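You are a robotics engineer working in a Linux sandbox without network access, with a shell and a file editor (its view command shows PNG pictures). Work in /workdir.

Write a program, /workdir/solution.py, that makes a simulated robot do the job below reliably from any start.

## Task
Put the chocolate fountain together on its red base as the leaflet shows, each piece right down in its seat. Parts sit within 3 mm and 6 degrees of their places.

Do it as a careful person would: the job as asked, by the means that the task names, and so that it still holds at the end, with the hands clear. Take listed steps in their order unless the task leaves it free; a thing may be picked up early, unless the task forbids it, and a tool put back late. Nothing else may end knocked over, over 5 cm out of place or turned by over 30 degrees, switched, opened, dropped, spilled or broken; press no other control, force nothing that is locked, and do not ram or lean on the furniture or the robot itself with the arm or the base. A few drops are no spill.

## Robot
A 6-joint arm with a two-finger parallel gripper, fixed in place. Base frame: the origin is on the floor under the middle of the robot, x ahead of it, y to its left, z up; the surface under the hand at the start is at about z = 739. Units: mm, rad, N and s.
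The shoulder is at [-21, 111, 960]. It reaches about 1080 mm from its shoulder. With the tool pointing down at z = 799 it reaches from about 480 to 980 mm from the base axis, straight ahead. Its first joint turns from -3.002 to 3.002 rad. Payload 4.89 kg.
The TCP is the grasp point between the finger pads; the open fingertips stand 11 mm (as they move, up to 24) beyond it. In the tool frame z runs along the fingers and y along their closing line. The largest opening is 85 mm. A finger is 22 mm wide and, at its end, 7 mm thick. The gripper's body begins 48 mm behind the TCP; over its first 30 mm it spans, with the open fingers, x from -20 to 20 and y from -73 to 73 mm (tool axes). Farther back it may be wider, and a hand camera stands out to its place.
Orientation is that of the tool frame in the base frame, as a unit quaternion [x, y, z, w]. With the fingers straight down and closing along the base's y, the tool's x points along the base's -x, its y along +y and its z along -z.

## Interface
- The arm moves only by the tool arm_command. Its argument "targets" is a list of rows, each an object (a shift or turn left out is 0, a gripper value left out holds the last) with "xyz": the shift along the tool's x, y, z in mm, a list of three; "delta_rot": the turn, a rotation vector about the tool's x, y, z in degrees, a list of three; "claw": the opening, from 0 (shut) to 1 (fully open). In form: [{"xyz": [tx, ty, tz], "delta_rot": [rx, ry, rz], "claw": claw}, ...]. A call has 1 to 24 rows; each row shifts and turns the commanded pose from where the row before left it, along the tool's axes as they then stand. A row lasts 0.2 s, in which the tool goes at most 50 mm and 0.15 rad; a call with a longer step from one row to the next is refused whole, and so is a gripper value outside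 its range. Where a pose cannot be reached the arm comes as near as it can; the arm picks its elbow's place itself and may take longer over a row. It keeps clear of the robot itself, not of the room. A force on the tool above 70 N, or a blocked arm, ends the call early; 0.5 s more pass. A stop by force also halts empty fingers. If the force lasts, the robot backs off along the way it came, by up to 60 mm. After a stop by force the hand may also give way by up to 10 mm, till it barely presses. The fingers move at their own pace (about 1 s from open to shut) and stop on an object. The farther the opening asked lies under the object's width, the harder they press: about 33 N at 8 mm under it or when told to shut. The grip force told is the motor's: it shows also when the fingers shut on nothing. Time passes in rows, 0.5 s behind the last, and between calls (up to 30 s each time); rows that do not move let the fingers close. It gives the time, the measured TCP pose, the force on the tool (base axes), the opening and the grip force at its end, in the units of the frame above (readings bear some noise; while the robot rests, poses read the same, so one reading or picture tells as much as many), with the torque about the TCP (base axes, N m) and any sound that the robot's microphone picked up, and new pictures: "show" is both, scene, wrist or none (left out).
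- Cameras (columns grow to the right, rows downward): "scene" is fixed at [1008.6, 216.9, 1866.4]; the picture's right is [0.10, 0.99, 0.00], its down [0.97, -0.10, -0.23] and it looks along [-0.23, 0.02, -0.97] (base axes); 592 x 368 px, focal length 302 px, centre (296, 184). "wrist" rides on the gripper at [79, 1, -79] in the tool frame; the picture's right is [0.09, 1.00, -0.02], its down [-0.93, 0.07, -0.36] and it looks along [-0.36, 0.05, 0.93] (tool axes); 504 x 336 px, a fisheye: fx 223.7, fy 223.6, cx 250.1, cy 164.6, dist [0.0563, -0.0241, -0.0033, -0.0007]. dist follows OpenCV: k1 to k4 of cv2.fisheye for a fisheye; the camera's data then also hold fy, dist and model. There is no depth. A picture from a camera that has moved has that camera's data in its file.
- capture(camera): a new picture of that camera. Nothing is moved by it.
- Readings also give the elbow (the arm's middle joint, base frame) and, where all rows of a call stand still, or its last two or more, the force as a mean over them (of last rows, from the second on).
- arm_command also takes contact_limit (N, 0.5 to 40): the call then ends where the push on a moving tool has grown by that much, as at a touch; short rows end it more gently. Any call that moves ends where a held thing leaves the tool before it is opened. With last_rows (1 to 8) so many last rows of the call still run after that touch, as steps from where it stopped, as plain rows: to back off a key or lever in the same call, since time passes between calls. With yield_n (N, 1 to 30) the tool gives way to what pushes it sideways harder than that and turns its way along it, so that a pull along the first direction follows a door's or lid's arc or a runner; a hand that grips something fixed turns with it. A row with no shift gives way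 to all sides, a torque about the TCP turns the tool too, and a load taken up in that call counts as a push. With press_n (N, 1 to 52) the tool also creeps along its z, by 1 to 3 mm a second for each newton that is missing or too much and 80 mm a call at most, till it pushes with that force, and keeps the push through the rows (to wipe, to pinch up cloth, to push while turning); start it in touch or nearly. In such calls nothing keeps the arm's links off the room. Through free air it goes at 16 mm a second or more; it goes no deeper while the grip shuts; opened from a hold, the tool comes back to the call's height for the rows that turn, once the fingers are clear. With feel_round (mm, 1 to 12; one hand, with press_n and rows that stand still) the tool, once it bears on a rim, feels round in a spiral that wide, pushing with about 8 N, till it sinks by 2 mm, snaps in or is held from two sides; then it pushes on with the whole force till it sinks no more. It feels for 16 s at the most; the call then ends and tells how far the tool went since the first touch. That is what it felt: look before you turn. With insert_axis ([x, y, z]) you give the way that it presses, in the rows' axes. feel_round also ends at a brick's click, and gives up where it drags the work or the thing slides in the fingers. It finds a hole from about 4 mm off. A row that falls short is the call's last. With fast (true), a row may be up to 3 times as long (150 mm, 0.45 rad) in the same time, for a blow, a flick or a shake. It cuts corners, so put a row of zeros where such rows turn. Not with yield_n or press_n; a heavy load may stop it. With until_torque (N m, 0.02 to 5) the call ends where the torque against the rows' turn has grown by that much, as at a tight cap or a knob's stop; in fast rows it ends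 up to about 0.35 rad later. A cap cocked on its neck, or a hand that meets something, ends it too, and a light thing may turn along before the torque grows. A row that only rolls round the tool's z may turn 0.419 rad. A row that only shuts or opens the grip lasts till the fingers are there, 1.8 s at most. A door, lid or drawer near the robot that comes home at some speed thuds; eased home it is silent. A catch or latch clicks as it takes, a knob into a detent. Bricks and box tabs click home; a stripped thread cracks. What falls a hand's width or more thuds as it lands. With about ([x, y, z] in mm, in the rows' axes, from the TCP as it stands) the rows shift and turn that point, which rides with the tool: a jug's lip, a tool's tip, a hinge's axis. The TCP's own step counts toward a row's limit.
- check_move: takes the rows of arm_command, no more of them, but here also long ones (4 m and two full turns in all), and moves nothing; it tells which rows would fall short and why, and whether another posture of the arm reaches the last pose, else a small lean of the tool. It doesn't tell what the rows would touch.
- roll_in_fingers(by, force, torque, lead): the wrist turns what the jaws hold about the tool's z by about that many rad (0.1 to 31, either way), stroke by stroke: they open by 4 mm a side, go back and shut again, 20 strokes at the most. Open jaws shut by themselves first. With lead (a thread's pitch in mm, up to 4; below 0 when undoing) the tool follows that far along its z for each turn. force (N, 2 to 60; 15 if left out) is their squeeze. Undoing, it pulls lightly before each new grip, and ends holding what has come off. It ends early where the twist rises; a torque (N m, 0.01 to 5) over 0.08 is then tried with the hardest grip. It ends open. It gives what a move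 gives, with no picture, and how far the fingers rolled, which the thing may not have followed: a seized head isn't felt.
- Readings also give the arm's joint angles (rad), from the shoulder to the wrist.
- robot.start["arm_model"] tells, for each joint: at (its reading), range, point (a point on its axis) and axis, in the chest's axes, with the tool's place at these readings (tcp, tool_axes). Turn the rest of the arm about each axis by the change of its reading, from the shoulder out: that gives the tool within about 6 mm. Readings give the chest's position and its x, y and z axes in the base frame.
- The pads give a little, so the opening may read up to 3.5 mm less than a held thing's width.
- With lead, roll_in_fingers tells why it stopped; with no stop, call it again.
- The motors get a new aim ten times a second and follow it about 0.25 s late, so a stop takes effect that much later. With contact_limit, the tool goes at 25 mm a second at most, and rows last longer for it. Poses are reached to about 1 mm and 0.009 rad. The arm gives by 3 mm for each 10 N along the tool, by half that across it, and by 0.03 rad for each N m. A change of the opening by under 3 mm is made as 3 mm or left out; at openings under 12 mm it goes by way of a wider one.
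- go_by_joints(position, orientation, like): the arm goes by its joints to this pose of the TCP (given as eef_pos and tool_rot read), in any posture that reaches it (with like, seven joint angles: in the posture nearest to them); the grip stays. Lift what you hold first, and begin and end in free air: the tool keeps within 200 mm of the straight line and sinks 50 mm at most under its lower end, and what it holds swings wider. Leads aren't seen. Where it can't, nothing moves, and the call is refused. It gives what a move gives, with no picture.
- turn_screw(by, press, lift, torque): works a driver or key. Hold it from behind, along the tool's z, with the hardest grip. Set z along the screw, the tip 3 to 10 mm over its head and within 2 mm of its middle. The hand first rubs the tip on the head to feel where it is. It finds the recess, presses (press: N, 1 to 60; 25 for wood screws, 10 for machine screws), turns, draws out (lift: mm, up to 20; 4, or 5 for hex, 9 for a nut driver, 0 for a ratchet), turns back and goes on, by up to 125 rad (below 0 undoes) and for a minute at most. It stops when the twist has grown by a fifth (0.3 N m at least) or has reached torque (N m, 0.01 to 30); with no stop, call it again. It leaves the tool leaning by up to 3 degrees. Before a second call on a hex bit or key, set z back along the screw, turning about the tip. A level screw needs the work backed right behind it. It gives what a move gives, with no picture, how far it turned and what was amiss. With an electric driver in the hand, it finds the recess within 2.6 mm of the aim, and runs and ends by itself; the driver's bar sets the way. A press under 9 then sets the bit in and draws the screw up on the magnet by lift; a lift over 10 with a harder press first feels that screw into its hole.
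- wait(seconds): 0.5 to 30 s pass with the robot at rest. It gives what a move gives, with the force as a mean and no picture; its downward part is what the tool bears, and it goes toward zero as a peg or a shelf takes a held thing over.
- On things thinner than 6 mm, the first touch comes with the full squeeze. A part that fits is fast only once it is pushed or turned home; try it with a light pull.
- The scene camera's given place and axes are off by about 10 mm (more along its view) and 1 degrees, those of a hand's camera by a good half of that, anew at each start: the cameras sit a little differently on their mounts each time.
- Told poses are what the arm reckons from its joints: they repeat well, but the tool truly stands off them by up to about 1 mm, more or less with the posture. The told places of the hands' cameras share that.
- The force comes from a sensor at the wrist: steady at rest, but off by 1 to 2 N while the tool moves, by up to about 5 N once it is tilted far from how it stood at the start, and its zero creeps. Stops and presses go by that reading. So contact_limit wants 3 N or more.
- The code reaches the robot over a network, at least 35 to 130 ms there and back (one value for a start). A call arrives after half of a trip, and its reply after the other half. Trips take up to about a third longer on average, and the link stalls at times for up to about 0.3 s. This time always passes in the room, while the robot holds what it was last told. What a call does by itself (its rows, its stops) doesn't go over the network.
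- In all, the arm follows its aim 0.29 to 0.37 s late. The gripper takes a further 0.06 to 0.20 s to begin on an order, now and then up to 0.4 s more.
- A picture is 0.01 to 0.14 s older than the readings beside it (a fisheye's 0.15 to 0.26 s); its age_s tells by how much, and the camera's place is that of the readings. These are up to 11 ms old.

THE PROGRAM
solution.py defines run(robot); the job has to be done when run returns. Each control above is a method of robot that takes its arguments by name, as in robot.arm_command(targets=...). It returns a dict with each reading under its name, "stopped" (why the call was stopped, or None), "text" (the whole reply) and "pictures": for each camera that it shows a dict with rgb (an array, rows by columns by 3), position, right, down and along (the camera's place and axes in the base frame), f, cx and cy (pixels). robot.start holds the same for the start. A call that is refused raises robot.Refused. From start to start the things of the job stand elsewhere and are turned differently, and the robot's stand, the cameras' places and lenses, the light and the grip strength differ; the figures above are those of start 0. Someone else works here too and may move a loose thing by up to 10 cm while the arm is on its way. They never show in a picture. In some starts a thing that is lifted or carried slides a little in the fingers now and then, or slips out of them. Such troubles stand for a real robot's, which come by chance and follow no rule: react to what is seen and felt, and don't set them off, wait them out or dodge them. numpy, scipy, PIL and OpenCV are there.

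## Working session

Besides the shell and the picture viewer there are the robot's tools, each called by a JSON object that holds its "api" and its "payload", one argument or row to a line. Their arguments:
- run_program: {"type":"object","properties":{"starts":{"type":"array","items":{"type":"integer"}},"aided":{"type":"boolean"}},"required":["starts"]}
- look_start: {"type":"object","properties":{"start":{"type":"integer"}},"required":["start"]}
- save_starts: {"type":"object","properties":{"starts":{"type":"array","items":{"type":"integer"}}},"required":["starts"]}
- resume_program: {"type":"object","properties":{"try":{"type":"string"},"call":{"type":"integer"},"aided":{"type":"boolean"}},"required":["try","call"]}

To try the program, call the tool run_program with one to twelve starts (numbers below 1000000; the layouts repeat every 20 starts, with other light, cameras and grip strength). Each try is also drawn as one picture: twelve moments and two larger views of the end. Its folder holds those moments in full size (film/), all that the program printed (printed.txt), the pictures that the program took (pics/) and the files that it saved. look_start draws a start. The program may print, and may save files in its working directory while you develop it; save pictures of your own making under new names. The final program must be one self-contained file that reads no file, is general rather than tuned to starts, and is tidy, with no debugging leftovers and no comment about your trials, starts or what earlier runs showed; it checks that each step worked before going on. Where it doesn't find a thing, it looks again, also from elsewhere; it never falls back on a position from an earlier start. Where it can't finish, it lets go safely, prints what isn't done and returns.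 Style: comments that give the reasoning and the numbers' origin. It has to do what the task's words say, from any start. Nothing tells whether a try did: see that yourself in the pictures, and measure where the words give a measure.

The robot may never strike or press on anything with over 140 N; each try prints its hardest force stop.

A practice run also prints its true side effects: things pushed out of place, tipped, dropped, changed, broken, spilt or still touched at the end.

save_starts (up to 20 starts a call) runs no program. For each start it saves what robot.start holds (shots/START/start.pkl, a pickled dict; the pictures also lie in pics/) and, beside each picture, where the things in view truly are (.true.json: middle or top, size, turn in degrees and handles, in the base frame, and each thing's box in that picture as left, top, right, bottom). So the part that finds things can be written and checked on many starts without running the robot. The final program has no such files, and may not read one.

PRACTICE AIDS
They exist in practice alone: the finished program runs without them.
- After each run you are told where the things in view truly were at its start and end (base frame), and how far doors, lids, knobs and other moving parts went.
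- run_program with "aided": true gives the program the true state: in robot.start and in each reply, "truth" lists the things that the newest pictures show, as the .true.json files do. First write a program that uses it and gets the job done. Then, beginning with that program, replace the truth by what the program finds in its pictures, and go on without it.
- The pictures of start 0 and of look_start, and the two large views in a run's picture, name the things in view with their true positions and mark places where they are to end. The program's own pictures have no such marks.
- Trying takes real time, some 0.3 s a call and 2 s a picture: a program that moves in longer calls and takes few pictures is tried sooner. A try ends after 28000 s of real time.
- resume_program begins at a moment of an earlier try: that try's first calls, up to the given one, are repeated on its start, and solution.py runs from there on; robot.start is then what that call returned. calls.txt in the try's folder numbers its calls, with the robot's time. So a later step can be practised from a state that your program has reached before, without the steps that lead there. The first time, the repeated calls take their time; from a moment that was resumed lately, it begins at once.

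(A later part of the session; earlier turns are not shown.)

```bash
cd /workdir && sleep 120; cat /tmp/det1.txt; head -14 runs/017_start37/log.txt | cut -c1-160
```

```text
43 22 24 10 min 0.62 err 0.5 leaf [-0.  3.  0.] 1408 wrong: cro:0.49 sma:0.49 cro:0.45
45 23 24 10 min 0.60 err 1.0 leaf [ 0.  0. -0.] 1408 wrong: col:0.57 cro:0.53 cro:0.51
46 22 24 10 min 0.61 err 1.0 leaf [-0. -0. -0.] 1408 wrong: col:0.50 cro:0.49 cro:0.47
47 23 24 10 min 0.65 err 1.2 leaf [ 0. -0.  0.] 1408 wrong: col:0.55 cro:0.53 sma:0.46
49 24 24 10 min 0.70 err 1.2 leaf [-0. -0.  0.] 1408 wrong: cro:0.52 col:0.49 cro:0.49 sma:0.49 med:0.47 col:0.46
55 23 24 10 min 0.64 err 3.7 leaf [-0. -0. -0.] 1408 wrong: col:0.55 med:0.48 cro:0.47
57 21 24 10 min 0.65 err 1.7 leaf [-0. -8. -0.] 1408 wrong: col:0.52 sma:0.51 cro:0.49 med:0.46 lar:0.46
59 23 24 10 min 0.57 err 0.8 leaf [-0.  5.  0.] 1408 wrong: cro:0.55 cro:0.49 col:0.47
60 22 24 10 min 0.64 err 0.8 leaf [-0. -0. -0.] 1408 wrong: col:0.52 cro:0.51 sma:0.51 col:0.49 cro:0.45
61 24 24 10 min 0.52 err 2.7 leaf [-0. -0.  0.] 1408 wrong: col:0.53 cro:0.50 cro:0.49
62 22 24 10 min 0.57 err 3.1 leaf [-0. -0. -0.] 1408 wrong: cro:0.53 cro:0.50 col:0.47 med:0.46
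64 23 24 10 min 0.62 err 0.5 leaf [ 0. -0.  0.] 1408 wrong: cro:0.55 col:0.55 cro:0.47 sma:0.46
[11] cand <basin foot [ 810.  -108.8  743.6] tilt 0.5@58> 0.08
[11] cand <basin foot [763.5 575.  763.1] tilt 6.4@111> 0.25
[11] cand <basin foot [709.8  67.1 749.6] tilt 5.7@-82> 0.01
[11] cand <basin foot [811.2 236.5 804.2] tilt 0.9@155> 0.28
[11] cand <auger foot [399.9 -28.3 757.5] tilt 3.3@-141> 0.24
[11] cand <auger foot [645.2 -67.2 743.3] tilt 1.7@35> 0.30
[11] cand <auger foot [578.4 763.3 748.7] tilt 2.3@-76> -0.07
[11] cand <auger foot [230.2 449.9 757.1] tilt 86.8@-42> 0.04
[11] cand <auger foot [201.3 434.8 759.9] tilt 90.9@-36> 0.04
[11] cand <auger foot [836.5 634.2 770.9] tilt 91.6@-82> 0.24
[11] cand <column piece foot [ 965.1 -205.7  742.1] tilt 22.5@108> 0.55
[11] cand <column piece foot [812.4  87.7 757.1] tilt 0.4@139> 0.83
[11] cand <column piece foot [903.6 -47.6 756.4] tilt 1.7@-77> 0.79
[11] cand <column piece foot [763.2 574.4 755.5] tilt 0.8@-135> 0.80
```

{"api": "run_program", "payload": {
  "starts": [71,72,73,74,75,76,77,78,80,84,88,90]
}}

```text
start 71: the program did not end by itself; ended at 488 s after 317 calls; force stops 0; side effects: none; picture: runs/022_start71/film.png
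truly, at the start (base frame, mm): fountain motor base middle [869.0, -63.0, 792.0], turned 86.0 degrees; fountain basin middle [700.0, -365.0, 770.0], turned -163.0 degrees; fountain auger middle [679.0, -65.0, 835.0], turned -19.0 degrees; column piece middle [848.0, -235.0, 772.0], turned -114.0 degrees; large fountain tier middle [776.0, 176.0, 769.0], turned 116.0 degrees; column piece middle [1020.0, 311.0, 760.0], turned -11.0 degrees; medium fountain tier middle [971.0, 129.0, 769.0], turned -102.0 degrees; column piece middle [882.0, -287.0, 772.0], turned -146.0 degrees; small fountain tier middle [691.0, -183.0, 769.0], turned -159.0 degrees; fountain crown middle [922.0, -402.0, 754.0], turned 132.0 degrees; chocolate fountain leaflet middle [579.0, 232.0, 872.0], turned 77.0 degrees; teal parts board middle [804.0, -79.0, 752.0], turned 81.0 degrees; teal t-shirt middle [484.0, -258.0, 772.0], its own corners (two of the hem, then the upper outer ends) [[460.0, -243.0, 773.0], [474.0, -291.0, 740.0], [520.0, -203.0, 740.0], [513.0, -377.0, 740.0]], the middle of its top edge [528.0, -289.0, 741.0], 18% lying open
truly, at the end (base frame, mm): fountain motor base middle [869.0, -63.0, 792.0], turned 86.0 degrees; fountain basin middle [870.0, -64.0, 827.0], turned -92.0 degrees; fountain auger middle [870.0, -63.0, 902.0], turned -30.0 degrees; column piece middle [848.0, -235.0, 772.0], turned -114.0 degrees; large fountain tier middle [870.0, -63.0, 869.0], turned 40.0 degrees; medium fountain tier middle [971.0, 129.0, 769.0], turned -102.0 degrees; column piece middle [882.0, -287.0, 772.0], turned -146.0 degrees; small fountain tier middle [691.0, -183.0, 769.0], turned -159.0 degrees; fountain crown middle [922.0, -402.0, 754.0], turned 132.0 degrees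; teal parts board middle [804.0, -79.0, 752.0], turned 81.0 degrees; teal t-shirt middle [484.0, -258.0, 772.0], its own corners (two of the hem, then the upper outer ends) [[460.0, -243.0, 773.0], [474.0, -291.0, 740.0], [520.0, -203.0, 740.0], [513.0, -377.0, 740.0]], the middle of its top edge [528.0, -289.0, 741.0], 18% lying open; chocolate fountain leaflet middle [579.0, 232.0, 872.0], turned 77.0 degrees
Trouble: the large tier is not right down in its seat.
Trouble: the large tier is not right down in its seat.

start 72: the program ran to its end; ended at 833 s after 506 calls; force stops 0; side effects: none; picture: runs/022_start72/film.png
truly, at the start (base frame, mm): fountain motor base middle [636.0, 428.0, 803.0], turned 56.0 degrees; fountain basin middle [631.0, 37.0, 780.0], turned -142.0 degrees; fountain auger middle [509.0, 334.0, 847.0], turned -86.0 degrees; column piece middle [688.0, 258.0, 782.0], turned -73.0 degrees; large fountain tier middle [502.0, 576.0, 779.0], turned -163.0 degrees; column piece middle [633.0, 819.0, 782.0], turned 132.0 degrees; medium fountain tier middle [655.0, 655.0, 779.0], turned -11.0 degrees; column piece middle [749.0, 127.0, 782.0], turned 31.0 degrees; small fountain tier middle [616.0, 210.0, 779.0], turned -151.0 degrees; fountain crown middle [853.0, 50.0, 764.0], turned 21.0 degrees; teal t-shirt middle [394.0, 72.0, 781.0], its own corners (two of the hem, then the upper outer ends) [[365.0, 75.0, 781.0], [398.0, 38.0, 749.0], [402.0, 137.0, 749.0], [470.0, -23.0, 749.0]], the middle of its top edge [447.0, 63.0, 749.0], 18% lying open
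truly, at the end (base frame, mm): fountain motor base middle [636.0, 428.0, 803.0], turned 56.0 degrees; fountain basin middle [637.0, 428.0, 839.0], turned -100.0 degrees; large fountain tier middle [636.0, 428.0, 882.0], turned -72.0 degrees; medium fountain tier middle [636.0, 428.0, 937.0], turned 113.0 degrees; column piece middle [636.0, 428.0, 968.0], turned 24.0 degrees; small fountain tier middle [636.0, 428.0, 991.0], turned 177.0 degrees; fountain crown middle [636.0, 428.0, 1016.0], turned 66.0 degrees; teal parts board middle [603.0, 374.0, 761.0], turned 103.0 degrees; chocolate fountain leaflet middle [251.0, 635.0, 881.0], turned 102.0 degrees; teal t-shirt middle [394.0, 72.0, 781.0], its own corners (two of the hem, then the upper outer ends) [[365.0, 75.0, 781.0], [398.0, 38.0, 749.0], [402.0, 137.0, 749.0], [470.0, -23.0, 749.0]], the middle of its top edge [447.0, 63.0, 749.0], 18% lying open
Trouble: the medium tier slipped out of the fingers.
The fountain is put together; each piece was felt and seen to sit in its seat.

start 73: the simulator could not run this start; take another

start 74: the program ran to its end; ended at 757 s after 455 calls; force stops 0; side effects: none; picture: runs/022_start74/film.png
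truly, at the start (base frame, mm): fountain motor base middle [650.0, -34.0, 795.0], turned 79.0 degrees; fountain basin middle [551.0, -326.0, 773.0], turned -103.0 degrees; fountain auger middle [531.0, -6.0, 837.0], turned 120.0 degrees; column piece middle [676.0, -177.0, 775.0], turned -157.0 degrees; large fountain tier middle [613.0, 287.0, 772.0], turned -122.0 degrees; column piece middle [726.0, 348.0, 775.0], turned 148.0 degrees; medium fountain tier middle [847.0, 111.0, 761.0], turned -10.0 degrees; column piece middle [710.0, -337.0, 775.0], turned -108.0 degrees; small fountain tier middle [516.0, -173.0, 772.0], turned -73.0 degrees; fountain crown middle [737.0, -433.0, 758.0], turned -123.0 degrees; chocolate fountain leaflet middle [408.0, 249.0, 876.0], turned 81.0 degrees; heated airer key middle [317.0, 784.0, 843.0], slid to -0.0 (shut 0.0, open 2.0)
truly, at the end (base frame, mm): fountain motor base middle [650.0, -34.0, 795.0], turned 79.0 degrees; fountain basin middle [650.0, -34.0, 830.0], turned 7.0 degrees; large fountain tier middle [650.0, -33.0, 870.0], turned 148.0 degrees; medium fountain tier middle [650.0, -34.0, 922.0], turned 39.0 degrees; column piece middle [650.0, -34.0, 951.0], turned -129.0 degrees; small fountain tier middle [650.0, -34.0, 973.0], turned 169.0 degrees; fountain crown middle [651.0, -34.0, 997.0], turned -77.0 degrees; teal parts board middle [633.0, -32.0, 756.0], turned 82.0 degrees; chocolate fountain leaflet middle [408.0, 249.0, 876.0], turned 81.0 degrees; teal t-shirt middle [347.0, -221.0, 776.0], its own corners (two of the hem, then the upper outer ends) [[322.0, -207.0, 777.0], [338.0, -254.0, 744.0], [379.0, -163.0, 744.0], [382.0, -338.0, 744.0]], the middle of its top edge [393.0, -248.0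, 745.0], 18% lying open
truly, parts that move: heated airer key slides from 0 (shut) to 2 (open) mm: -0 at the start, -0 to -0 on the way, -0 at the end
The fountain is put together; each piece was felt and seen to sit in its seat.

start 75: the program ran to its end; ended at 874 s after 496 calls; force stops 0; side effects: none; picture: runs/022_start75/film.png
truly, at the start (base frame, mm): fountain motor base middle [811.0, 173.0, 790.0], turned 81.0 degrees; fountain basin middle [753.0, -234.0, 767.0], turned 82.0 degrees; fountain auger middle [660.0, 119.0, 834.0], turned 8.0 degrees; column piece middle [830.0, 28.0, 769.0], turned 108.0 degrees; large fountain tier middle [629.0, 416.0, 766.0], turned 124.0 degrees; column piece middle [737.0, 527.0, 769.0], turned -37.0 degrees; medium fountain tier middle [826.0, 440.0, 766.0], turned -137.0 degrees; column piece middle [894.0, -50.0, 769.0], turned -142.0 degrees; small fountain tier middle [667.0, -40.0, 766.0], turned -176.0 degrees; fountain crown middle [902.0, -296.0, 763.0], turned -92.0 degrees; chocolate fountain leaflet middle [437.0, 324.0, 868.0], turned 96.0 degrees
truly, at the end (base frame, mm): fountain motor base middle [811.0, 172.0, 790.0], turned 81.0 degrees; fountain basin middle [812.0, 172.0, 826.0], turned 128.0 degrees; large fountain tier middle [811.0, 173.0, 869.0], turned 41.0 degrees; medium fountain tier middle [811.0, 172.0, 923.0], turned -113.0 degrees; column piece middle [810.0, 172.0, 954.0], turned -96.0 degrees; small fountain tier middle [811.0, 172.0, 977.0], turned -70.0 degrees; fountain crown middle [811.0, 173.0, 1002.0], turned -46.0 degrees; teal parts board middle [754.0, 114.0, 749.0], turned 96.0 degrees; chocolate fountain leaflet middle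 [437.0, 324.0, 868.0], turned 96.0 degrees
Trouble: the medium tier slipped out of the fingers.
The fountain is put together; each piece was felt and seen to sit in its seat.

start 76: the program ran to its end; ended at 747 s after 446 calls; force stops 0; side effects: none; picture: runs/022_start76/film.png
truly, at the start (base frame, mm): fountain motor base middle [713.0, 115.0, 793.0], turned 179.0 degrees; fountain basin middle [609.0, -349.0, 772.0], turned -164.0 degrees; fountain auger middle [536.0, 30.0, 835.0], turned -166.0 degrees; column piece middle [708.0, -117.0, 774.0], turned -19.0 degrees; large fountain tier middle [610.0, 423.0, 771.0], turned 156.0 degrees; column piece middle [785.0, 477.0, 762.0], turned -20.0 degrees; medium fountain tier middle [846.0, 307.0, 760.0], turned -85.0 degrees; column piece middle [759.0, -158.0, 774.0], turned 144.0 degrees; small fountain tier middle [587.0, -189.0, 771.0], turned 156.0 degrees; fountain crown middle [794.0, -346.0, 757.0], turned 165.0 degrees; teal t-shirt middle [378.0, -173.0, 775.0], its own corners (two of the hem, then the upper outer ends) [[352.0, -162.0, 776.0], [372.0, -207.0, 743.0], [404.0, -113.0, 743.0], [424.0, -287.0, 743.0]], the middle of its top edge [426.0, -197.0, 743.0], 18% lying open
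truly, at the end (base frame, mm): fountain motor base middle [713.0, 115.0, 793.0], turned 179.0 degrees; fountain basin middle [713.0, 115.0, 828.0], turned -108.0 degrees; large fountain tier middle [713.0, 115.0, 868.0], turned 83.0 degrees; medium fountain tier middle [712.0, 115.0, 919.0], turned -37.0 degrees; column piece middle [712.0, 115.0, 947.0], turned 120.0 degrees; small fountain tier middle [712.0, 115.0, 969.0], turned -99.0 degrees; fountain crown middle [712.0, 115.0, 993.0], turned -146.0 degrees; teal parts board middle [649.0, 28.0, 755.0], turned 87.0 degrees; chocolate fountain leaflet middle [392.0, 370.0, 875.0], turned 90.0 degrees
The fountain is put together; each piece was felt and seen to sit in its seat.

start 77: the program ran to its end; ended at 825 s after 485 calls; force stops 0; side effects: none; picture: runs/022_start77/film.png
truly, at the start (base frame, mm): fountain motor base middle [815.0, 235.0, 799.0], turned -49.0 degrees; fountain basin middle [744.0, -73.0, 776.0], turned -23.0 degrees; fountain auger middle [650.0, 218.0, 843.0], turned 132.0 degrees; column piece middle [812.0, 86.0, 778.0], turned 175.0 degrees; large fountain tier middle [629.0, 553.0, 775.0], turned 117.0 degrees; column piece middle [763.0, 570.0, 778.0], turned 77.0 degrees; medium fountain tier middle [867.0, 662.0, 770.0], turned 87.0 degrees; column piece middle [903.0, -49.0, 778.0], turned -146.0 degrees; small fountain tier middle [656.0, 73.0, 775.0], turned -145.0 degrees; fountain crown middle [962.0, -200.0, 761.0], turned 70.0 degrees; teal t-shirt middle [495.0, -4.0, 778.0], its own corners (two of the hem, then the upper outer ends) [[468.0, 4.0, 778.0], [494.0, -38.0, 746.0], [513.0, 60.0, 746.0], [556.0, -110.0, 746.0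]], the middle of its top edge [546.0, -21.0, 746.0], 18% lying open; chocolate fountain leaflet middle [435.0, 542.0, 878.0], turned 98.0 degrees
truly, at the end (base frame, mm): fountain motor base middle [816.0, 235.0, 799.0], turned -49.0 degrees; fountain basin middle [816.0, 235.0, 835.0], turned 15.0 degrees; large fountain tier middle [817.0, 235.0, 878.0], turned 29.0 degrees; medium fountain tier middle [816.0, 235.0, 931.0], turned 61.0 degrees; column piece middle [816.0, 235.0, 962.0], turned -82.0 degrees; small fountain tier middle [816.0, 235.0, 985.0], turned -31.0 degrees; fountain crown middle [816.0, 235.0, 1010.0], turned 98.0 degrees; teal parts board middle [746.0, 213.0, 758.0], turned 96.0 degrees; teal t-shirt middle [495.0, -4.0, 778.0], its own corners (two of the hem, then the upper outer ends) [[468.0, 4.0, 778.0], [494.0, -38.0, 746.0], [513.0, 60.0, 746.0], [556.0, -110.0, 746.0]], the middle of its top edge [546.0, -21.0, 746.0], 18% lying open; chocolate fountain leaflet middle [440.0, 545.0, 878.0], turned 99.0 degrees
The fountain is put together; each piece was felt and seen to sit in its seat.

start 78: the simulator could not run this start; take another

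start 80: the program ran to its end; ended at 854 s after 512 calls; force stops 1, the hardest at 70 N; side effects: none; picture: runs/022_start80/film.png
truly, at the start (base frame, mm): fountain motor base middle [770.0, 209.0, 790.0], turned -177.0 degrees; fountain basin middle [682.0, -114.0, 769.0], turned 31.0 degrees; fountain auger middle [601.0, 177.0, 833.0], turned 19.0 degrees; column piece middle [734.0, 62.0, 771.0], turned 12.0 degrees; large fountain tier middle [602.0, 426.0, 768.0], turned -30.0 degrees; column piece middle [822.0, 545.0, 771.0], turned 36.0 degrees; medium fountain tier middle [917.0, 377.0, 757.0], turned -24.0 degrees; column piece middle [811.0, -167.0, 771.0], turned -106.0 degrees; small fountain tier middle [620.0, 240.0, 768.0], turned 123.0 degrees; fountain crown middle [823.0, 8.0, 765.0], turned -6.0 degrees; teal t-shirt middle [446.0, -43.0, 772.0], its own corners (two of the hem, then the upper outer ends) [[420.0, -33.0, 773.0], [442.0, -78.0, 740.0], [471.0, 18.0, 740.0], [496.0, -155.0, 740.0]], the middle of its top edge [495.0, -65.0, 741.0], 18% lying open; teal parts board middle [710.0, 153.0, 752.0], turned 90.0 degrees
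truly, at the end (base frame, mm): fountain motor base middle [774.0, 211.0, 790.0], turned 179.0 degrees; fountain basin middle [774.0, 212.0, 825.0], turned 90.0 degrees; large fountain tier middle [774.0, 212.0, 865.0], turned -113.0 degrees; medium fountain tier middle [775.0, 212.0, 916.0], turned 28.0 degrees; column piece middle [774.0, 211.0, 946.0], turned -32.0 degrees; small fountain tier middle [775.0, 212.0, 967.0], turned 115.0 degrees; fountain crown middle [775.0, 212.0, 991.0], turned -36.0 degrees; teal parts board middle [710.0, 153.0, 752.0], turned 90.0 degrees; chocolate fountain leaflet middle [446.0, 471.0, 872.0], turned 89.0 degrees; teal t-shirt middle [446.0, -43.0, 772.0], its own corners (two of the hem, then the upper outer ends) [[420.0, -33.0, 773.0], [442.0, -78.0, 740.0], [471.0, 18.0, 740.0], [496.0, -155.0, 740.0]], the middle of its top edge [495.0, -65.0, 741.0], 18% lying open
Trouble: the basin is not right down in its seat.
The fountain is put together; each piece was felt and seen to sit in its seat.

start 84: the simulator could not run this start; take another

start 88: the program ran to its end; ended at 904 s after 532 calls; force stops 0; side effects: none; picture: runs/022_start88/film.png
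truly, at the start (base frame, mm): fountain motor base middle [716.0, 133.0, 786.0], turned -150.0 degrees; fountain basin middle [616.0, -223.0, 764.0], turned 134.0 degrees; fountain auger middle [574.0, 61.0, 831.0], turned -154.0 degrees; column piece middle [691.0, -43.0, 766.0], turned -40.0 degrees; large fountain tier middle [612.0, 438.0, 763.0], turned -41.0 degrees; column piece middle [899.0, 479.0, 751.0], turned -91.0 degrees; medium fountain tier middle [759.0, 356.0, 763.0], turned -169.0 degrees; column piece middle [840.0, -174.0, 754.0], turned 81.0 degrees; small fountain tier middle [588.0, -59.0, 763.0], turned 3.0 degrees; fountain crown middle [775.0, -71.0, 760.0], turned 75.0 degrees; chocolate fountain leaflet middle [402.0, 396.0, 865.0], turned 84.0 degrees
truly, at the end (base frame, mm): fountain motor base middle [716.0, 133.0, 786.0], turned -150.0 degrees; fountain basin middle [716.0, 133.0, 823.0], turned 147.0 degrees; fountain auger middle [715.0, 133.0, 900.0], turned -128.0 degrees; large fountain tier middle [716.0, 132.0, 866.0], turned -112.0 degrees; medium fountain tier middle [715.0, 133.0, 920.0], turned -156.0 degrees; column piece middle [715.0, 133.0, 951.0], turned 57.0 degrees; small fountain tier middle [716.0, 133.0, 974.0], turned 81.0 degrees; fountain crown middle [716.0, 133.0, 999.0], turned 46.0 degrees; teal parts board middle [662.0, 73.0, 745.0], turned 88.0 degrees; chocolate fountain leaflet middle [402.0, 396.0, 865.0], turned 84.0 degrees; teal t-shirt middle [387.0, -129.0, 765.0], its own corners (two of the hem, then the upper outer ends) [[361.0, -118.0, 765.0], [381.0, -163.0, 733.0], [414.0, -69.0, 733.0], [433.0, -242.0, 733.0]], the middle of its top edge [435.0, -152.0, 733.0], 18% lying open
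Trouble: the basin slipped out of the fingers.
The fountain is put together; each piece was felt and seen to sit in its seat.

start 90: the program ran to its end; ended at 763 s after 451 calls; force stops 0; side effects: none; picture: runs/022_start90/film.png
truly, at the start (base frame, mm): fountain motor base middle [683.0, 160.0, 800.0], turned -62.0 degrees; fountain basin middle [674.0, -166.0, 778.0], turned -131.0 degrees; fountain auger middle [556.0, 145.0, 843.0], turned -77.0 degrees; column piece middle [795.0, 23.0, 780.0], turned -106.0 degrees; large fountain tier middle [556.0, 437.0, 777.0], turned -153.0 degrees; column piece middle [643.0, 533.0, 780.0], turned -89.0 degrees; medium fountain tier middle [730.0, 386.0, 777.0], turned 69.0 degrees; column piece middle [870.0, -26.0, 769.0], turned -11.0 degrees; small fountain tier middle [668.0, -26.0, 777.0], turned -96.0 degrees; fountain crown middle [863.0, -137.0, 763.0], turned 48.0 degrees; chocolate fountain leaflet middle [359.0, 473.0, 880.0], turned 98.0 degrees
truly, at the end (base frame, mm): fountain motor base middle [683.0, 160.0, 800.0], turned -62.0 degrees; fountain basin middle [683.0, 160.0, 835.0], turned -68.0 degrees; large fountain tier middle [684.0, 160.0, 876.0], turned 119.0 degrees; medium fountain tier middle [682.0, 159.0, 928.0], turned 82.0 degrees; column piece middle [682.0, 159.0, 958.0], turned 3.0 degrees; small fountain tier middle [682.0, 159.0, 980.0], turned -125.0 degrees; fountain crown middle [682.0, 159.0, 1004.0], turned 87.0 degrees; teal parts board middle [665.0, 137.0, 761.0], turned 96.0 degrees; chocolate fountain leaflet middle [359.0, 473.0, 880.0], turned 98.0 degrees; teal t-shirt middle [415.0, -102.0, 781.0], its own corners (two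 of the hem, then the upper outer ends) [[387.0, -94.0, 781.0], [414.0, -136.0, 749.0], [432.0, -38.0, 749.0], [477.0, -207.0, 749.0]], the middle of its top edge [466.0, -118.0, 749.0], 18% lying open
The fountain is put together; each piece was felt and seen to sit in its seat.
```

```bash
cd /workdir; ls runs | grep 022; cat runs/022_start71/printed.txt | tail -20; tail -5 runs/022_start71/calls.txt; tail -60 runs/022_start71/log.txt | cut -c1-220; df -h /workdir | tail -1; free -m
```

```text
022_start71
022_start72
022_start73
022_start74
022_start75
022_start76
022_start77
022_start78
022_start80
022_start84
022_start88
022_start90
Trouble: the large tier is not right down in its seat.
Trouble: the large tier is not right down in its seat.
313 481.9 s wait
314 482.0 s capture
315 486.4 s arm_command
316 487.4 s wait
317 487.5 s capture
[52]  stage 162.89 nudge [0. 0. 0.] 25 arrived True off [  0.21  -0.04 163.67] push 0.80
[53]   held 0.81 d [0.19 0.24 0.12] rot [-0.03 -0.06  0.03] <column piece foot [869.4 -62.8 990.8] tilt 0.1@146> w 37.10 F [-0.93, -0.66, -0.65]
[53]   stopped: row 9: the force on the tool changed by <tcp [ 861.3  -62.9 1023.2] lean 43 az -4> short [ -0.15  -0.47 -80.85] F [-0.6, -0.5, -0.9]
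[53]  stage 31.00 nudge [0. 0. 0.] 25 arrived False off [  0.44   0.5  150.88] push 0.30
[54]   held 0.81 d [-0.18 -0.3  -0.12] rot [ 0.02  0.08 -0.01] <column piece foot [869.5 -62.7 978. ] tilt 0.3@39> w 37.10 F [-0.7, -0.39, -1.14]
[54]  stage 31.00 nudge [1.5 0.  0. ] 25 arrived True off [ 1.5   0.38 29.76] push 15.40
[55]   held 0.68 d [-0.   -0.09  0.19] rot [-0.   -0.06  0.  ] <column piece foot [870.7 -62.9 856.8] tilt 0.2@111> w 37.10 F [-2.43, -0.17, 13.59]
[55]  stage 14.00 nudge [0. 0. 0.] 25 arrived True off [-0.17  0.17 14.52] push 15.90
[56]   held 0.60 d [0.2  0.01 0.16] rot [-0.    0.02  0.  ] <column piece foot [870.4 -63.  841.1] tilt 0.2@104> w 37.10 F [-2.05, -0.38, 14.37]
[56]   stopped: row 16: the force on the tool changed b <tcp [862.4 -63.6 871.8] lean 42 az -4> short [ 0.04  0.59 -4.26] F [-0.7, -0.8, 1.9]
[56]  stage -5 nudge [0. 0. 0.] 21.60 arrived False off [-0.39 -0.23 -0.8 ] push 3.10
[57]   held 0.66 d [-0.14  0.01 -0.07] rot [ 0.01  0.06 -0.01] <column piece foot [870.2 -63.2 826.6] tilt 0.7@-40> w 36.70 F [-0.8, -0.94, 1.58]
[59]   released <column piece foot [870.2 -63.2 826.6] tilt 0.7@-40> -> 0.63 <column piece foot [870.7 -62.8 826.4] tilt 0.8@-54>
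[59]   fountain basin 0.60 [-0.3   0.22 -0.01]
[59] SEATED? column piece [ 1.57  0.22 -0.93] [ 1.74 -0.01 -0.93] 0.78 t 312.80
[60] pick <large tier foot [776.2 175.6 750.9] tilt 0.2@176> <tcp [773.8 167.9 797.8] lean 42 az 74> gap 37.66
[61]   seen <large tier foot [775.6 175.4 751.6] tilt 0.3@-133> 0.73
[62]   seen <large tier foot [775.3 175.2 751.8] tilt 0.2@-115> 0.75
[63]   seen <large tier foot [775.2 175.  752. ] tilt 0.1@-127> 0.73
[64]   held 0.71 d [0.   0.63 0.09] rot [-0.06  0.09  0.06] <large tier foot [774.4 175.1 752.1] tilt 0.2@25> w 36.40 F [0.82, -1.23, -1.53]
[65]   held 0.69 d [ 0.18  0.1  -0.07] rot [ 0.17 -0.01 -0.15] <large tier foot [774.7 174.6 822.1] tilt 0.4@-161> w 36.40 F [0.5, -0.38, -3.41]
[66]   held 0.74 d [-0.3   0.02 -0.08] rot [ 0.11 -0.06 -0.1 ] <large tier foot [ 871.1  -63.1 1025.1] tilt 0.1@-67> w 36.40 F [-0.75, 0.11, -1.15]
[66]   seen <column piece foot [872.9 -62.8 825.9] tilt 1.3@-134> 0.39
[66]  stage 154.89 nudge [0. 0. 0.] 25 arrived True off [ -1.18   0.16 154.58] push -0.10
[67]   held 0.74 d [0.06 0.06 0.2 ] rot [ 0.09 -0.08 -0.08] <large tier foot [ 871.5  -63.1 1004.8] tilt 0.0@149> w 36.40 F [-0.84, -0.5, -1.19]
[67]  stage 139.89 nudge [0. 0. 0.] 25 arrived True off [  0.21  -0.08 140.39] push -0.30
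[68]   held 0.74 d [-0.5   0.22 -0.1 ] rot [ 0.   -0.01 -0.  ] <large tier foot [873.1 -63.  990.9] tilt 0.0@149> w 36.40 F [-1.27, -1.01, -1.52]
[68]  stage 31.00 nudge [0. 0. 0.] 25 arrived True off [-0.38  0.31 31.2 ] push 0.10
[69]   held 0.64 d [ 0.38 -0.4   0.16] rot [ 0.05 -0.19 -0.04] <large tier foot [872.  -63.3 881.1] tilt 0.2@156> w 36.40 F [-1.34, 0.01, -1.16]
[69]  stage 14.00 nudge [0. 0. 0.] 25 arrived True off [-0.28  0.03 14.03] push 0.10
[70]   held 0.68 d [ 0.13 -0.04  0.07] rot [ 0.01  0.03 -0.01] <large tier foot [872.2 -63.3 864.2] tilt 0.2@150> w 36.40 F [-1.18, -0.28, -1.09]
[70]   stopped: row 15: the force on the tool changed b <tcp [864.2 -62.9 899.3] lean 42 az -4> short [ 0.39 -0.28 -7.06] F [-1.4, -1.5, 0.4]
[70]  stage -5 nudge [0. 0. 0.] 6.20 arrived False off [-0.42 -0.05  2.06] push 1.60
[70]  firm -1.42
[71]   held 0.58 d [-0.36  0.36 -3.67] rot [-0.24  2.18  0.22] <large tier foot [870.3 -63.5 851.7] tilt 1.4@-1> w 36.00 F [-5.25, -1.59, 19.4]
[73]   released <large tier foot [870.3 -63.5 851.7] tilt 1.4@-1> -> 0.57 <large tier foot [869.  -63.7 851.7] tilt 0.4@-171>
[73]   fountain basin 0.50 [-0.21  0.26 -0.  ]
[73] SEATED? large tier [-3.59 -0.42  1.42] [-3.72 -0.44  1.42] 0.41 t 387.10
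[73] TROUBLE the large tier is not right down in its seat
[78]   fountain basin 0.76 [ 0.54 -0.36 -0.  ]
[81]   stock <column piece foot [ 848.4 -235.9  751.5] tilt 0.3@82>
[81]   stock <column piece foot [ 882.5 -287.5  750.1] tilt 3.3@-72>
[81]   stock <crown foot [ 922.2 -401.9  739.6] tilt 5.0@-73>
[81]   stock <small tier foot [ 691.  -183.4  750.4] tilt 0.1@-43>
[81]   stock <large tier foot [869.  -63.7 851.7] tilt 0.4@-171>
[81]   stock <medium tier foot [971.6 129.6 750.1] tilt 0.7@78>
[82] pick <large tier foot [869.  -63.7 851.7] tilt 0.4@-171> <tcp [861.1 -61.  898.5] lean 42 az -20> gap 13.75
[83]   seen <large tier foot [869.  -63.7 851.7] tilt 0.5@-177> 0.62
[84]   seen <large tier foot [868.9 -63.7 851.7] tilt 0.8@179> 0.57
[85]   seen <large tier foot [868.9 -63.6 851.8] tilt 0.9@-178> 0.56
[86]   held 0.56 d [ 0.03  0.48 -0.04] rot [ 0.06  0.06 -0.05] <large tier foot [869.3 -63.3 852. ] tilt 1.1@171> w 37.10 F [-1.15, -0.68, 0.1]
[86]   stopped: row 6: the force on the tool changed by <tcp [862.1 -60.7 898.7] lean 42 az -19> short [ 2.73 -0.17 -6.69] F [-1.2, -1.1, 0.7]
[86]  stage -5 nudge [0. 0. 0.] 6.00 arrived False off [-2.41 -0.07  1.76] push 0.60
[86]  firm 0.03
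[87]   held 0.60 d [-0.78  0.37 -0.57] rot [-0.19  0.46  0.17] <large tier foot [870.2 -63.1 851.3] tilt 1.1@164> w 37.10 F [-0.69, -2.97, 22.11]
[89]   released <large tier foot [870.2 -63.1 851.3] tilt 1.1@164> -> 0.58 <large tier foot [869.6 -62.9 851.6] tilt 0.7@169>
[89]   fountain basin 0.54 [ 0.03  0.32 -0.  ]
[89] SEATED? large tier [-2.96  0.34  1.34] [-3.18  0.38  1.34] 0.73 t 461.70
[89] TROUBLE the large tier is not right down in its seat
[94]   fountain basin 0.75 [ 0.16 -0.58 -0.  ]
/dev/vda        252G  6.8G   75G   9% /
               total        used        free      shared  buff/cache   available
Mem:            3984         373        2831          13        1016        3611
Swap:              0           0           0
```

```bash
cd /workdir && grep -h fountain runs/022_*/log.txt | cut -c1-100 | awk '{printf "%s | ", $0; if (NR%3==0) print ""}'
```

```text
[23]   fountain base 0.18 [-3.64 -0.29 -0.  ] | [44]   fountain basin 0.63 [-0.11 -0.27  0.  ] | [59]   fountain basin 0.60 [-0.3   0.22 -0.01] | 
[73]   fountain basin 0.50 [-0.21  0.26 -0.  ] | [78]   fountain basin 0.76 [ 0.54 -0.36 -0.  ] | [89]   fountain basin 0.54 [ 0.03  0.32 -0.  ] | 
[94]   fountain basin 0.75 [ 0.16 -0.58 -0.  ] | [23]   fountain base 0.08 [14.06  0.37  0.  ] | [37]   fountain basin 0.57 [-0.06 -0.14 -0.  ] | 
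[51]   fountain basin 0.57 [-0.22  0.04 -0.01] | [65]   fountain basin 0.44 [-0.1  -0.08  0.  ] | [79]   fountain basin 0.71 [-0.01  0.18 -0.  ] | 
[90]   fountain basin 0.82 [ 0.07 -0.28 -0.  ] | [107]   fountain basin 0.54 [-0.13  0.19 -0.  ] | [121]   fountain basin 0.76 [ 0.02 -0.19  0.  ] | 
[135]   fountain basin 0.80 [ 0.18 -0.21  0.  ] | [147]   fountain basin 0.83 [ 0.22 -0.04  0.  ] | [152]   fountain basin 0.81 [ 0.14 -0.13 -0.  ] | 
[23]   fountain base 0.21 [ 1.68 -0.13 -0.  ] | [35]   fountain basin 0.66 [-0.1  -0.04  0.  ] | [49]   fountain basin 0.57 [-0.12  0.03  0.  ] | 
[63]   fountain basin 0.56 [-0.2   0.08  0.  ] | [77]   fountain basin 0.81 [-0.31 -0.16  0.  ] | [91]   fountain basin 0.56 [-0.27 -0.07  0.  ] | 
[23]   fountain base 0.12 [ 8.29 -5.19  0.  ] | [35]   fountain basin 0.57 [0.12 0.01 0.  ] | [49]   fountain basin 0.57 [-0.16  0.13 -0.  ] | 
[63]   fountain basin 0.56 [ 0.05  0.28 -0.  ] | [77]   fountain basin 0.81 [-0.11  0.22  0.  ] | [91]   fountain basin 0.59 [ 0.01  0.22 -0.  ] | 
[105]   fountain basin 0.74 [-0.11  0.16  0.  ] | [119]   fountain basin 0.81 [-0.12  0.25 -0.  ] | [131]   fountain basin 0.83 [-0.21  0.16  0.  ] | 
[136]   fountain basin 0.84 [ 0.11 -0.1  -0.  ] | [23]   fountain base 0.08 [ 7.32 -7.08  0.  ] | [35]   fountain basin 0.58 [-0.03 -0.15  0.01] | 
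[49]   fountain basin 0.53 [-0.22 -0.07  0.01] | [63]   fountain basin 0.41 [-0.43 -0.13  0.  ] | [77]   fountain basin 0.77 [-0.47 -0.27  0.  ] | 
[87]   fountain basin 0.79 [-0.21 -0.96  0.  ] | [104]   fountain basin 0.51 [-0.22 -0.22  0.  ] | [118]   fountain basin 0.72 [-0.34 -0.38  0.  ] | 
[132]   fountain basin 0.78 [ 0.21 -0.38  0.  ] | [144]   fountain basin 0.80 [ 0.75 -0.23  0.  ] | [149]   fountain basin 0.74 [-0.74 -0.82  0.  ] | 
[23]   fountain base 0.16 [-4.84 -1.54 -0.  ] | [35]   fountain basin 0.63 [-0.01  0.05  0.01] | [49]   fountain basin 0.55 [-0.09 -0.03  0.  ] | 
[63]   fountain basin 0.51 [-0.05  0.13  0.  ] | [77]   fountain basin 0.77 [ 0.3   0.32 -0.  ] | [91]   fountain basin 0.60 [-0.06  0.21  0.  ] | 
[105]   fountain basin 0.76 [0.11 0.15 0.  ] | [117]   fountain basin 0.78 [0.09 0.26 0.  ] | [129]   fountain basin 0.80 [0.12 0.29 0.  ] | 
[134]   fountain basin 0.84 [0.42 0.06 0.  ] | [23]   fountain base 0.16 [-4.47 -1.54 -0.  ] | [35]   fountain basin 0.64 [ 0.21 -0.03  0.  ] | 
[49]   fountain basin 0.54 [-0.47 -0.05 -0.  ] | [63]   fountain basin 0.53 [-0.02  0.04 -0.  ] | [77]   fountain basin 0.81 [ 0.17 -0.25 -0.  ] | 
[100]   fountain basin 0.61 [ 0.34 -0.08 -0.  ] | [114]   fountain basin 0.77 [0.45 0.05 0.  ] | [128]   fountain basin 0.79 [0.52 0.05 0.  ] | 
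[140]   fountain basin 0.82 [ 0.62 -0.02  0.  ] | [145]   fountain basin 0.80 [ 0.86 -0.26 -0.  ] | [23]   fountain base 0.12 [10.83 -3.14 -0.  ] | 
[35]   fountain basin 0.54 [-0.06 -0.05  0.  ] | [49]   fountain basin 0.55 [-0.71 -0.26 -0.  ] | [63]   fountain basin 0.49 [-0.92 -0.28 -0.  ] | 
[77]   fountain basin 0.70 [-0.63 -0.25  0.  ] | [91]   fountain basin 0.57 [-0.56 -0.26  0.  ] | [25]   fountain base 0.21 [5.66 2.64 0.  ] | 
[30]   fountain base 0.53 [5.07 2.46 0.  ] | [41]   fountain base 0.18 [-8.07  1.16 -0.  ] | [53]   fountain basin 0.56 [ 0.05 -0.48  0.  ] | 
[67]   fountain basin 0.52 [-0.85 -0.38 -0.01] | [81]   fountain basin 0.50 [-0.4  -0.42 -0.  ] | [95]   fountain basin 0.74 [-0.25 -0.35 -0.  ] | 
[109]   fountain basin 0.54 [ 0.06 -0.25 -0.  ] | [123]   fountain basin 0.71 [ 0.16 -0.39 -0.  ] | [137]   fountain basin 0.77 [ 0.16 -0.35 -0.  ] | 
[149]   fountain basin 0.78 [ 0.54 -0.57  0.  ] | [154]   fountain basin 0.77 [ 0.67 -0.65 -0.  ] | [23]   fountain base 0.11 [  2.77 -10.54   0.  ] | 
[44]   fountain basin 0.65 [-0.17 -0.34  0.  ] | [58]   fountain basin 0.62 [ 0.96 -0.34 -0.  ] | [72]   fountain basin 0.49 [-0.09 -0.14  0.  ] | 
[86]   fountain basin 0.79 [ 0.01 -0.25  0.  ] | [100]   fountain basin 0.56 [ 0.03 -0.22  0.  ] | [21]   fountain base 0.86 [ 0.12 -0.05 -0.  ] | 
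[36]   fountain base 0.18 [1.6  0.39 0.  ] | [57]   fountain basin 0.60 [-0.09 -0.01 -0.  ] | [71]   fountain basin 0.58 [-0.05 -0.13  0.  ] | 
[85]   fountain basin 0.46 [-0.12 -0.03  0.  ] | [99]   fountain basin 0.72 [-0.11 -0.17  0.  ] | [113]   fountain basin 0.55 [ 0.03 -0.14 -0.  ] | 
[127]   fountain basin 0.75 [ 0.09 -0.3  -0.  ] | [141]   fountain basin 0.80 [ 0.15 -0.21 -0.  ] | [153]   fountain basin 0.79 [ 0.13 -0.17 -0.  ] | 
[158]   fountain basin 0.82 [ 0.25 -0.57 -0.  ] | [23]   fountain base 0.12 [12.28 -1.29  0.  ] | [35]   fountain basin 0.64 [ 0.08 -0.07  0.  ] | 
[49]   fountain basin 0.55 [-0.78 -0.18 -0.01] | [63]   fountain basin 0.51 [-0.75 -0.14 -0.  ] | [77]   fountain basin 0.75 [-0.75 -0.24 -0.  ] | 
[91]   fountain basin 0.57 [-0.54 -0.31 -0.  ] | [105]   fountain basin 0.71 [-0.52 -0.31  0.  ] | [119]   fountain basin 0.76 [-0.55 -0.48  0.  ] | 
[131]   fountain basin 0.79 [-0.52 -0.62  0.  ] | [136]   fountain basin 0.81 [-0.14 -0.6   0.  ] | 
```

```bash
cd /workdir && dmesg 2>/dev/null | tail -5; for s in 73 78 84; do ls runs/022_start$s | head -3; ls runs/022_start$s | wc -l; tail -3 runs/022_start$s/log.txt | cut -c1-200; done; grep -v cand runs/022_start80/log.txt | sed -n 12,62p | cut -c1-220
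```

```text
log.txt
pics
printed.txt
102
[93]   seen <column piece foot [ 802.1 -228.5  742.3] tilt 2.6@-5> 0.87
[94]   seen <column piece foot [ 803.  -228.5  742.2] tilt 0.1@-41> 0.88
[95]   seen <column piece foot [ 803.  -228.5  742.2] tilt 0.1@-33> 0.68
log.txt
pics
printed.txt
105
[98]   held 0.82 d [-0.26  0.09  0.02] rot [-0.01 -0.05  0.01] <column piece foot [ 659.   341.8 1025.1] tilt 0.4@-167> w 36.40 F [0.6, -0.86, -0.23]
[98]   seen <medium tier foot [659.2 342.6 897.5] tilt 0.2@-78> 0.57
[98]  stage 76.59 nudge [0. 0. 0.] 25 arrived True off [-0.62  0.28 77.14] push 1.20
log.txt
pics
printed.txt
112
[103]   seen <column piece foot [ 746.3 -360.2  741.8] tilt 0.0@51> 0.88
[104]   seen <column piece foot [ 746.3 -360.2  741.8] tilt 0.1@-60> 0.72
[105]   held 0.65 d [-0.17  0.24 -0.08] rot [ 0.02  0.03 -0.02] <column piece foot [ 746.4 -359.9  742. ] tilt 0.1@-33> w 35.60 F [-1.1, -2.14, -3.22]
[12]    there? <small tier foot [620.7 240.6 749.3] tilt 0.1@9> 0.38 1 [-0.61  1.36 -2.42]
[12] pick <basin foot [ 683.  -113.9  750.4] tilt 1.2@104> <tcp [ 678.3 -111.1  783.8] lean 26 az -25> gap 31.67
[13]   seen <basin foot [ 682.8 -113.3  751.4] tilt 0.5@111> 0.64
[14]   seen <basin foot [ 682.6 -113.2  751.5] tilt 0.4@122> 0.69
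[15]   seen <basin foot [ 682.6 -113.2  751.4] tilt 0.3@114> 0.79
[16]   held 0.75 d [ 0.24  0.52 -0.01] rot [-0.15  0.24  0.07] <basin foot [ 682.4 -112.6  751.3] tilt 0.1@72> w 38.10 F [-1.92, 1.19, -0.01]
[17]   held 0.73 d [ 0.09 -0.05 -0.09] rot [ 0.02  0.02 -0.01] <basin foot [ 682.5 -112.1  820.9] tilt 0.1@44> w 38.10 F [-2.15, -0.64, -2.51]
[18]   held 0.76 d [-0.14  0.12 -0.03] rot [-0.04  0.06  0.02] <basin foot [770.6 209.8 905.8] tilt 0.4@-22> w 38.10 F [-1.28, 0.52, -2.48]
[18]   seen <base foot [770.5 209.5 750.9] tilt 0.1@-74> 0.52
[18]  stage 31.00 nudge [0. 0. 0.] 25 arrived True off [ 0.4   0.32 31.26] push 0.60
[19]   held 0.77 d [-0.06 -0.11 -0.29] rot [-0.06 -0.1   0.03] <basin foot [771.  209.5 838.1] tilt 0.2@83> w 38.10 F [-1.35, 0.94, -1.46]
[19]  stage 14.00 nudge [0. 0. 0.] 25 arrived True off [-0.06  0.54 14.89] push 1.00
[20]   held 0.77 d [ 0.12 -0.04  0.55] rot [ 0.02  0.01 -0.01] <basin foot [770.5 209.9 821.1] tilt 0.4@-142> w 38.10 F [-1.35, 1.01, -1.52]
[20]   stopped: row 17: the force on the tool changed b <tcp [765.2 207.8 841.5] lean 25 az 15> short [ 0.29 -0.41 -5.61] F [-1.6, 1.1, -0.5]
[20]  stage -5 nudge [0. 0. 0.] 7.00 arrived False off [-0.25  0.37  0.62] push 2.00
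[21]   held 0.76 d [-2.47 -0.1  -1.59] rot [-0.04 -0.48  0.02] <basin foot [772.  213.7 811.3] tilt 1.2@-133> w 37.30 F [-0.64, 2.76, -0.26]
[21]   stopped: row 6: the force on the tool changed by <tcp [766.2 209.2 846.2] lean 25 az 16> short [ -0.48  -2.09 -12.74] F [-3.4, 1.8, -1.6]
[21]  stage -5 nudge [1.5 0.  0. ] 7.00 arrived False off [1.9  2.42 7.75] push 0.90
[22]   held 0.78 d [ 0.13  0.06 -0.05] rot [ 0.45  0.14 -0.2 ] <basin foot [772.3 211.7 815. ] tilt 0.3@-160> w 37.30 F [-3.35, 2.78, -0.94]
[22]   stopped: row 9: the force on the tool changed by <tcp [764.9 209.2 843.3] lean 24 az 16> short [ 0.23 -1.12 -9.85] F [-1.4, 1.4, -1.9]
[22]  stage -5 nudge [0.75 1.3  0.  ] 7.00 arrived False off [0.32 2.49 4.82] push 0.60
[22]  firm 0.55
[23]   held 0.68 d [-0.43 -0.4  -0.03] rot [ 0.05  0.24 -0.02] <basin foot [772.  212.  807.5] tilt 0.6@-160> w 36.70 F [-3.11, 3.9, 20.99]
[25]   released <basin foot [772.  212.  807.5] tilt 0.6@-160> -> 0.76 <basin foot [772.8 211.8 807.8] tilt 0.2@153>
[25]   fountain base 0.21 [5.66 2.64 0.  ]
[25] SEATED? basin [2.27 2.32 0.99] [2.22 2.35 0.99] 0.16 t 145.10
[25] TROUBLE the basin is not right down in its seat
[30]   fountain base 0.53 [5.07 2.46 0.  ]
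[33]   stock <column piece foot [734.6  61.8 749.7] tilt 0.9@110>
[33]   stock <crown foot [822.8   7.8 750.7] tilt 3.4@-18>
[33]   stock <column piece foot [ 811.9 -167.5  749.4] tilt 1.7@-85>
[33]   stock <column piece foot [824.1 549.6 747.2] tilt 2.0@43>
[33]   stock <medium tier foot [918.9 377.7 738.4] tilt 1.7@47>
[33]   stock <basin foot [772.8 211.8 807.8] tilt 0.2@153>
[33]   stock <large tier foot [603.3 426.4 749.7] tilt 0.9@-170>
[33]   stock <auger foot [601.7 177.4 750.2] tilt 0.2@171>
[33]   stock <small tier foot [620.7 240.6 749.3] tilt 0.1@9>
[34]    there? <small tier foot [620.7 240.6 749.3] tilt 0.1@9> 0.50 1 [-0.9  -0.2  -1.48]
[34] pick <basin foot [772.8 211.8 807.8] tilt 0.2@153> <tcp [767.6 211.7 841.2] lean 25 az 2> gap 12.11
[35]   seen <basin foot [773.  211.8 807.8] tilt 0.3@171> 0.61
[36]   seen <basin foot [773.  212.  807.8] tilt 0.3@-180> 0.73
[37]   seen <basin foot [772.9 212.  807.8] tilt 0.3@179> 0.81
[38]   held 0.78 d [-0.16  1.38  0.42] rot [ 0.04  0.   -0.02] <basin foot [773.3 212.5 807.8] tilt 0.1@-123> w 38.30 F [-1.88, -1.72, 0.43]
[38]   stopped: row 4: the force on the tool changed by <tcp [767.6 212.  841.7] lean 26 az 1> short [ 2.19 -0.62 -5.99] F [-1.9, -0.1, 0.7]
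[38]  stage -5 nudge [0. 0. 0.] 6.00 arrived False off [-2.1   0.59  1.  ] push 0.20
[39]   held 0.79 d [-0.02  0.16 -0.01] rot [-0.02  0.1   0.01] <basin foot [773.5 212.7 807.8] tilt 0.1@159> w 38.30 F [-2.18, 0.36, 0.41]
[41]   released <basin foot [773.5 212.7 807.8] tilt 0.1@159> -> 0.80 <basin foot [773.5 212.7 807.9] tilt 0.1@161>
[41]   fountain base 0.18 [-8.07  1.16 -0.  ]
[41] SEATED? basin [-2.09  0.8   1.09] [-2.13  0.81  1.09] 0.12 t 210.40
[42] pick <auger foot [601.7 177.4 750.2] tilt 0.2@171> <tcp [593.3 177.  873.9] lean 42 az 3> gap 39.08
[43]   seen <auger foot [601.6 177.4 750.4] tilt 0.2@135> 0.65
```

```bash
cd /workdir && grep -v cand runs/021_start60/log.txt | sed -n 12,42p | cut -c1-220; ls -la --time-style=full-iso runs/022_start71 | sort -k7 | tail -8; ls -la --time-style=full-iso runs/022_start*/log.txt
```

```text
[12]    there? <small tier foot [620.4 239.7 750.1] tilt 0.5@62> 0.47 1 [-0.03  1.68 -2.11]
[12] pick <basin foot [ 682.4 -114.5  750.7] tilt 0.7@103> <tcp [ 679.5 -109.9  784. ] lean 26 az -55> gap 40.24
[13]   seen <basin foot [ 682.3 -113.9  751.2] tilt 0.3@123> 0.63
[14]   seen <basin foot [ 682.3 -113.8  751.4] tilt 0.2@125> 0.71
[15]   seen <basin foot [ 682.3 -113.7  751.4] tilt 0.0@59> 0.76
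[16]   held 0.78 d [0.22 0.04 0.07] rot [-0.05  0.12  0.02] <basin foot [ 682.1 -113.4  751.4] tilt 0.1@-67> w 38.10 F [0.3, 0.18, 1.2]
[17]   held 0.74 d [ 0.05 -0.09 -0.19] rot [ 0.03 -0.   -0.01] <basin foot [ 682.9 -113.2  820.9] tilt 0.1@-51> w 38.10 F [0.41, -0.01, -1.98]
[18]   held 0.76 d [0.38 0.24 0.26] rot [-0.14 -0.04  0.07] <basin foot [769.1 208.6 905.5] tilt 0.2@-83> w 38.10 F [-0.42, -0.51, -0.82]
[18]  stage 31.00 nudge [0. 0. 0.] 25 arrived True off [-0.35  0.27 31.32] push -0.30
[19]   held 0.75 d [0.12 0.06 0.17] rot [-0.02  0.01  0.01] <basin foot [769.8 209.2 837.9] tilt 0.2@-78> w 38.10 F [-0.96, -0.44, -0.79]
[19]  stage 14.00 nudge [0. 0. 0.] 25 arrived True off [ 0.05 -1.2  14.01] push 0.40
[20]   held 0.76 d [ 0.22 -0.17  0.24] rot [-0.   -0.01  0.  ] <basin foot [770.2 207.8 820.3] tilt 0.3@69> w 38.10 F [-0.22, -0.27, -0.28]
[20]   stopped: row 15: the force on the tool changed b <tcp [765.7 207.4 841.2] lean 25 az 15> short [ 0.02 -0.07 -5.31] F [-0.6, 0.0, 1.8]
[20]  stage -5 nudge [0. 0. 0.] 6.40 arrived False off [-0.02  0.05  0.31] push 2.50
[21]   held 0.75 d [-0.1  -0.02 -0.4 ] rot [-0.06  0.11  0.03] <basin foot [770.1 208.9 807.4] tilt 0.1@1> w 38.10 F [-0.72, -0.17, 1.58]
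[23]   released <basin foot [770.1 208.9 807.4] tilt 0.1@1> -> 0.75 <basin foot [770.5 212.1 807.5] tilt 0.1@-26>
[23] SEATED? basin [0.32 3.26 0.74] [0.36 3.24 0.74] 0.12 t 127.00
[23] TROUBLE the basin is not right down in its seat
[28]   stock <column piece foot [734.   61.4 750.4] tilt 0.8@119>
[28]   stock <crown foot [822.8   7.2 750.6] tilt 2.5@-31>
[28]   stock <column piece foot [ 811.1 -168.3  750.4] tilt 1.6@134>
[28]   stock <column piece foot [822.7 545.9 749.7] tilt 2.1@81>
[28]   stock <medium tier foot [918.1 377.2 738.4] tilt 0.7@48>
[28]   stock <basin foot [770.5 212.1 807.5] tilt 0.1@-26>
[28]   stock <auger foot [601.  176.9 750.1] tilt 0.1@27>
[28]   stock <large tier foot [602.7 425.7 750.8] tilt 0.4@-151>
[28]   stock <small tier foot [620.4 239.7 750.1] tilt 0.5@62>
[29] pick <basin foot [770.5 212.1 807.5] tilt 0.1@-26> <tcp [765.5 211.9 840.9] lean 25 az 2> gap 11.95
[30]   seen <basin foot [770.6 212.2 807.5] tilt 0.1@-139> 0.63
[31]   seen <basin foot [770.6 212.1 807.5] tilt 0.1@-104> 0.74
[32]   seen <basin foot [770.6 212.2 807.4] tilt 0.1@-112> 0.80
-rw-r--r--  1 agent agent  510680 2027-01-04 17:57:36.657749254 +0000 v092.pkl
-rw-r--r--  1 agent agent  510680 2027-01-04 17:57:39.803975525 +0000 v093.pkl
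-rw-r--r--  1 agent agent  510680 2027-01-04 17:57:43.484492877 +0000 v094.pkl
-rw-r--r--  1 agent agent   14040 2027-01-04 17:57:48.637523019 +0000 log.txt
drwxr-xr-x  2 agent agent   12288 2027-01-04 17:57:56.843384842 +0000 pics
-rw-r--r--  1 agent agent  510680 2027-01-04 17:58:03.061523628 +0000 v095.pkl
drwxr-xr-x  2 agent agent    4096 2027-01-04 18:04:06.645538963 +0000 film
drwxr-xr-x  4 agent agent    4096 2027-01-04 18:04:06.725538966 +0000 .
-rw-r--r-- 1 agent agent 14040 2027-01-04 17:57:48.637523019 +0000 runs/022_start71/log.txt
-rw-r--r-- 1 agent agent 24327 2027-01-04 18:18:52.885576343 +0000 runs/022_start72/log.txt
-rw-r--r-- 1 agent agent 15867 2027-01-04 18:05:16.617541914 +0000 runs/022_start73/log.txt
-rw-r--r-- 1 agent agent 22327 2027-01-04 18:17:25.361572651 +0000 runs/022_start74/log.txt
-rw-r--r-- 1 agent agent 23489 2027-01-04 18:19:09.201577031 +0000 runs/022_start75/log.txt
-rw-r--r-- 1 agent agent 21723 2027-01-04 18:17:47.925573603 +0000 runs/022_start76/log.txt
-rw-r--r-- 1 agent agent 23232 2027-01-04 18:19:25.849577733 +0000 runs/022_start77/log.txt
-rw-r--r-- 1 agent agent 16600 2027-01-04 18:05:20.861542093 +0000 runs/022_start78/log.txt
-rw-r--r-- 1 agent agent 24893 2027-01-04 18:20:34.049580610 +0000 runs/022_start80/log.txt
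-rw-r--r-- 1 agent agent 17270 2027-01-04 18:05:13.313541775 +0000 runs/022_start84/log.txt
-rw-r--r-- 1 agent agent 25198 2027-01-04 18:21:59.401584210 +0000 runs/022_start88/log.txt
-rw-r--r-- 1 agent agent 22166 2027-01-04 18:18:01.973574196 +0000 runs/022_start90/log.txt
```

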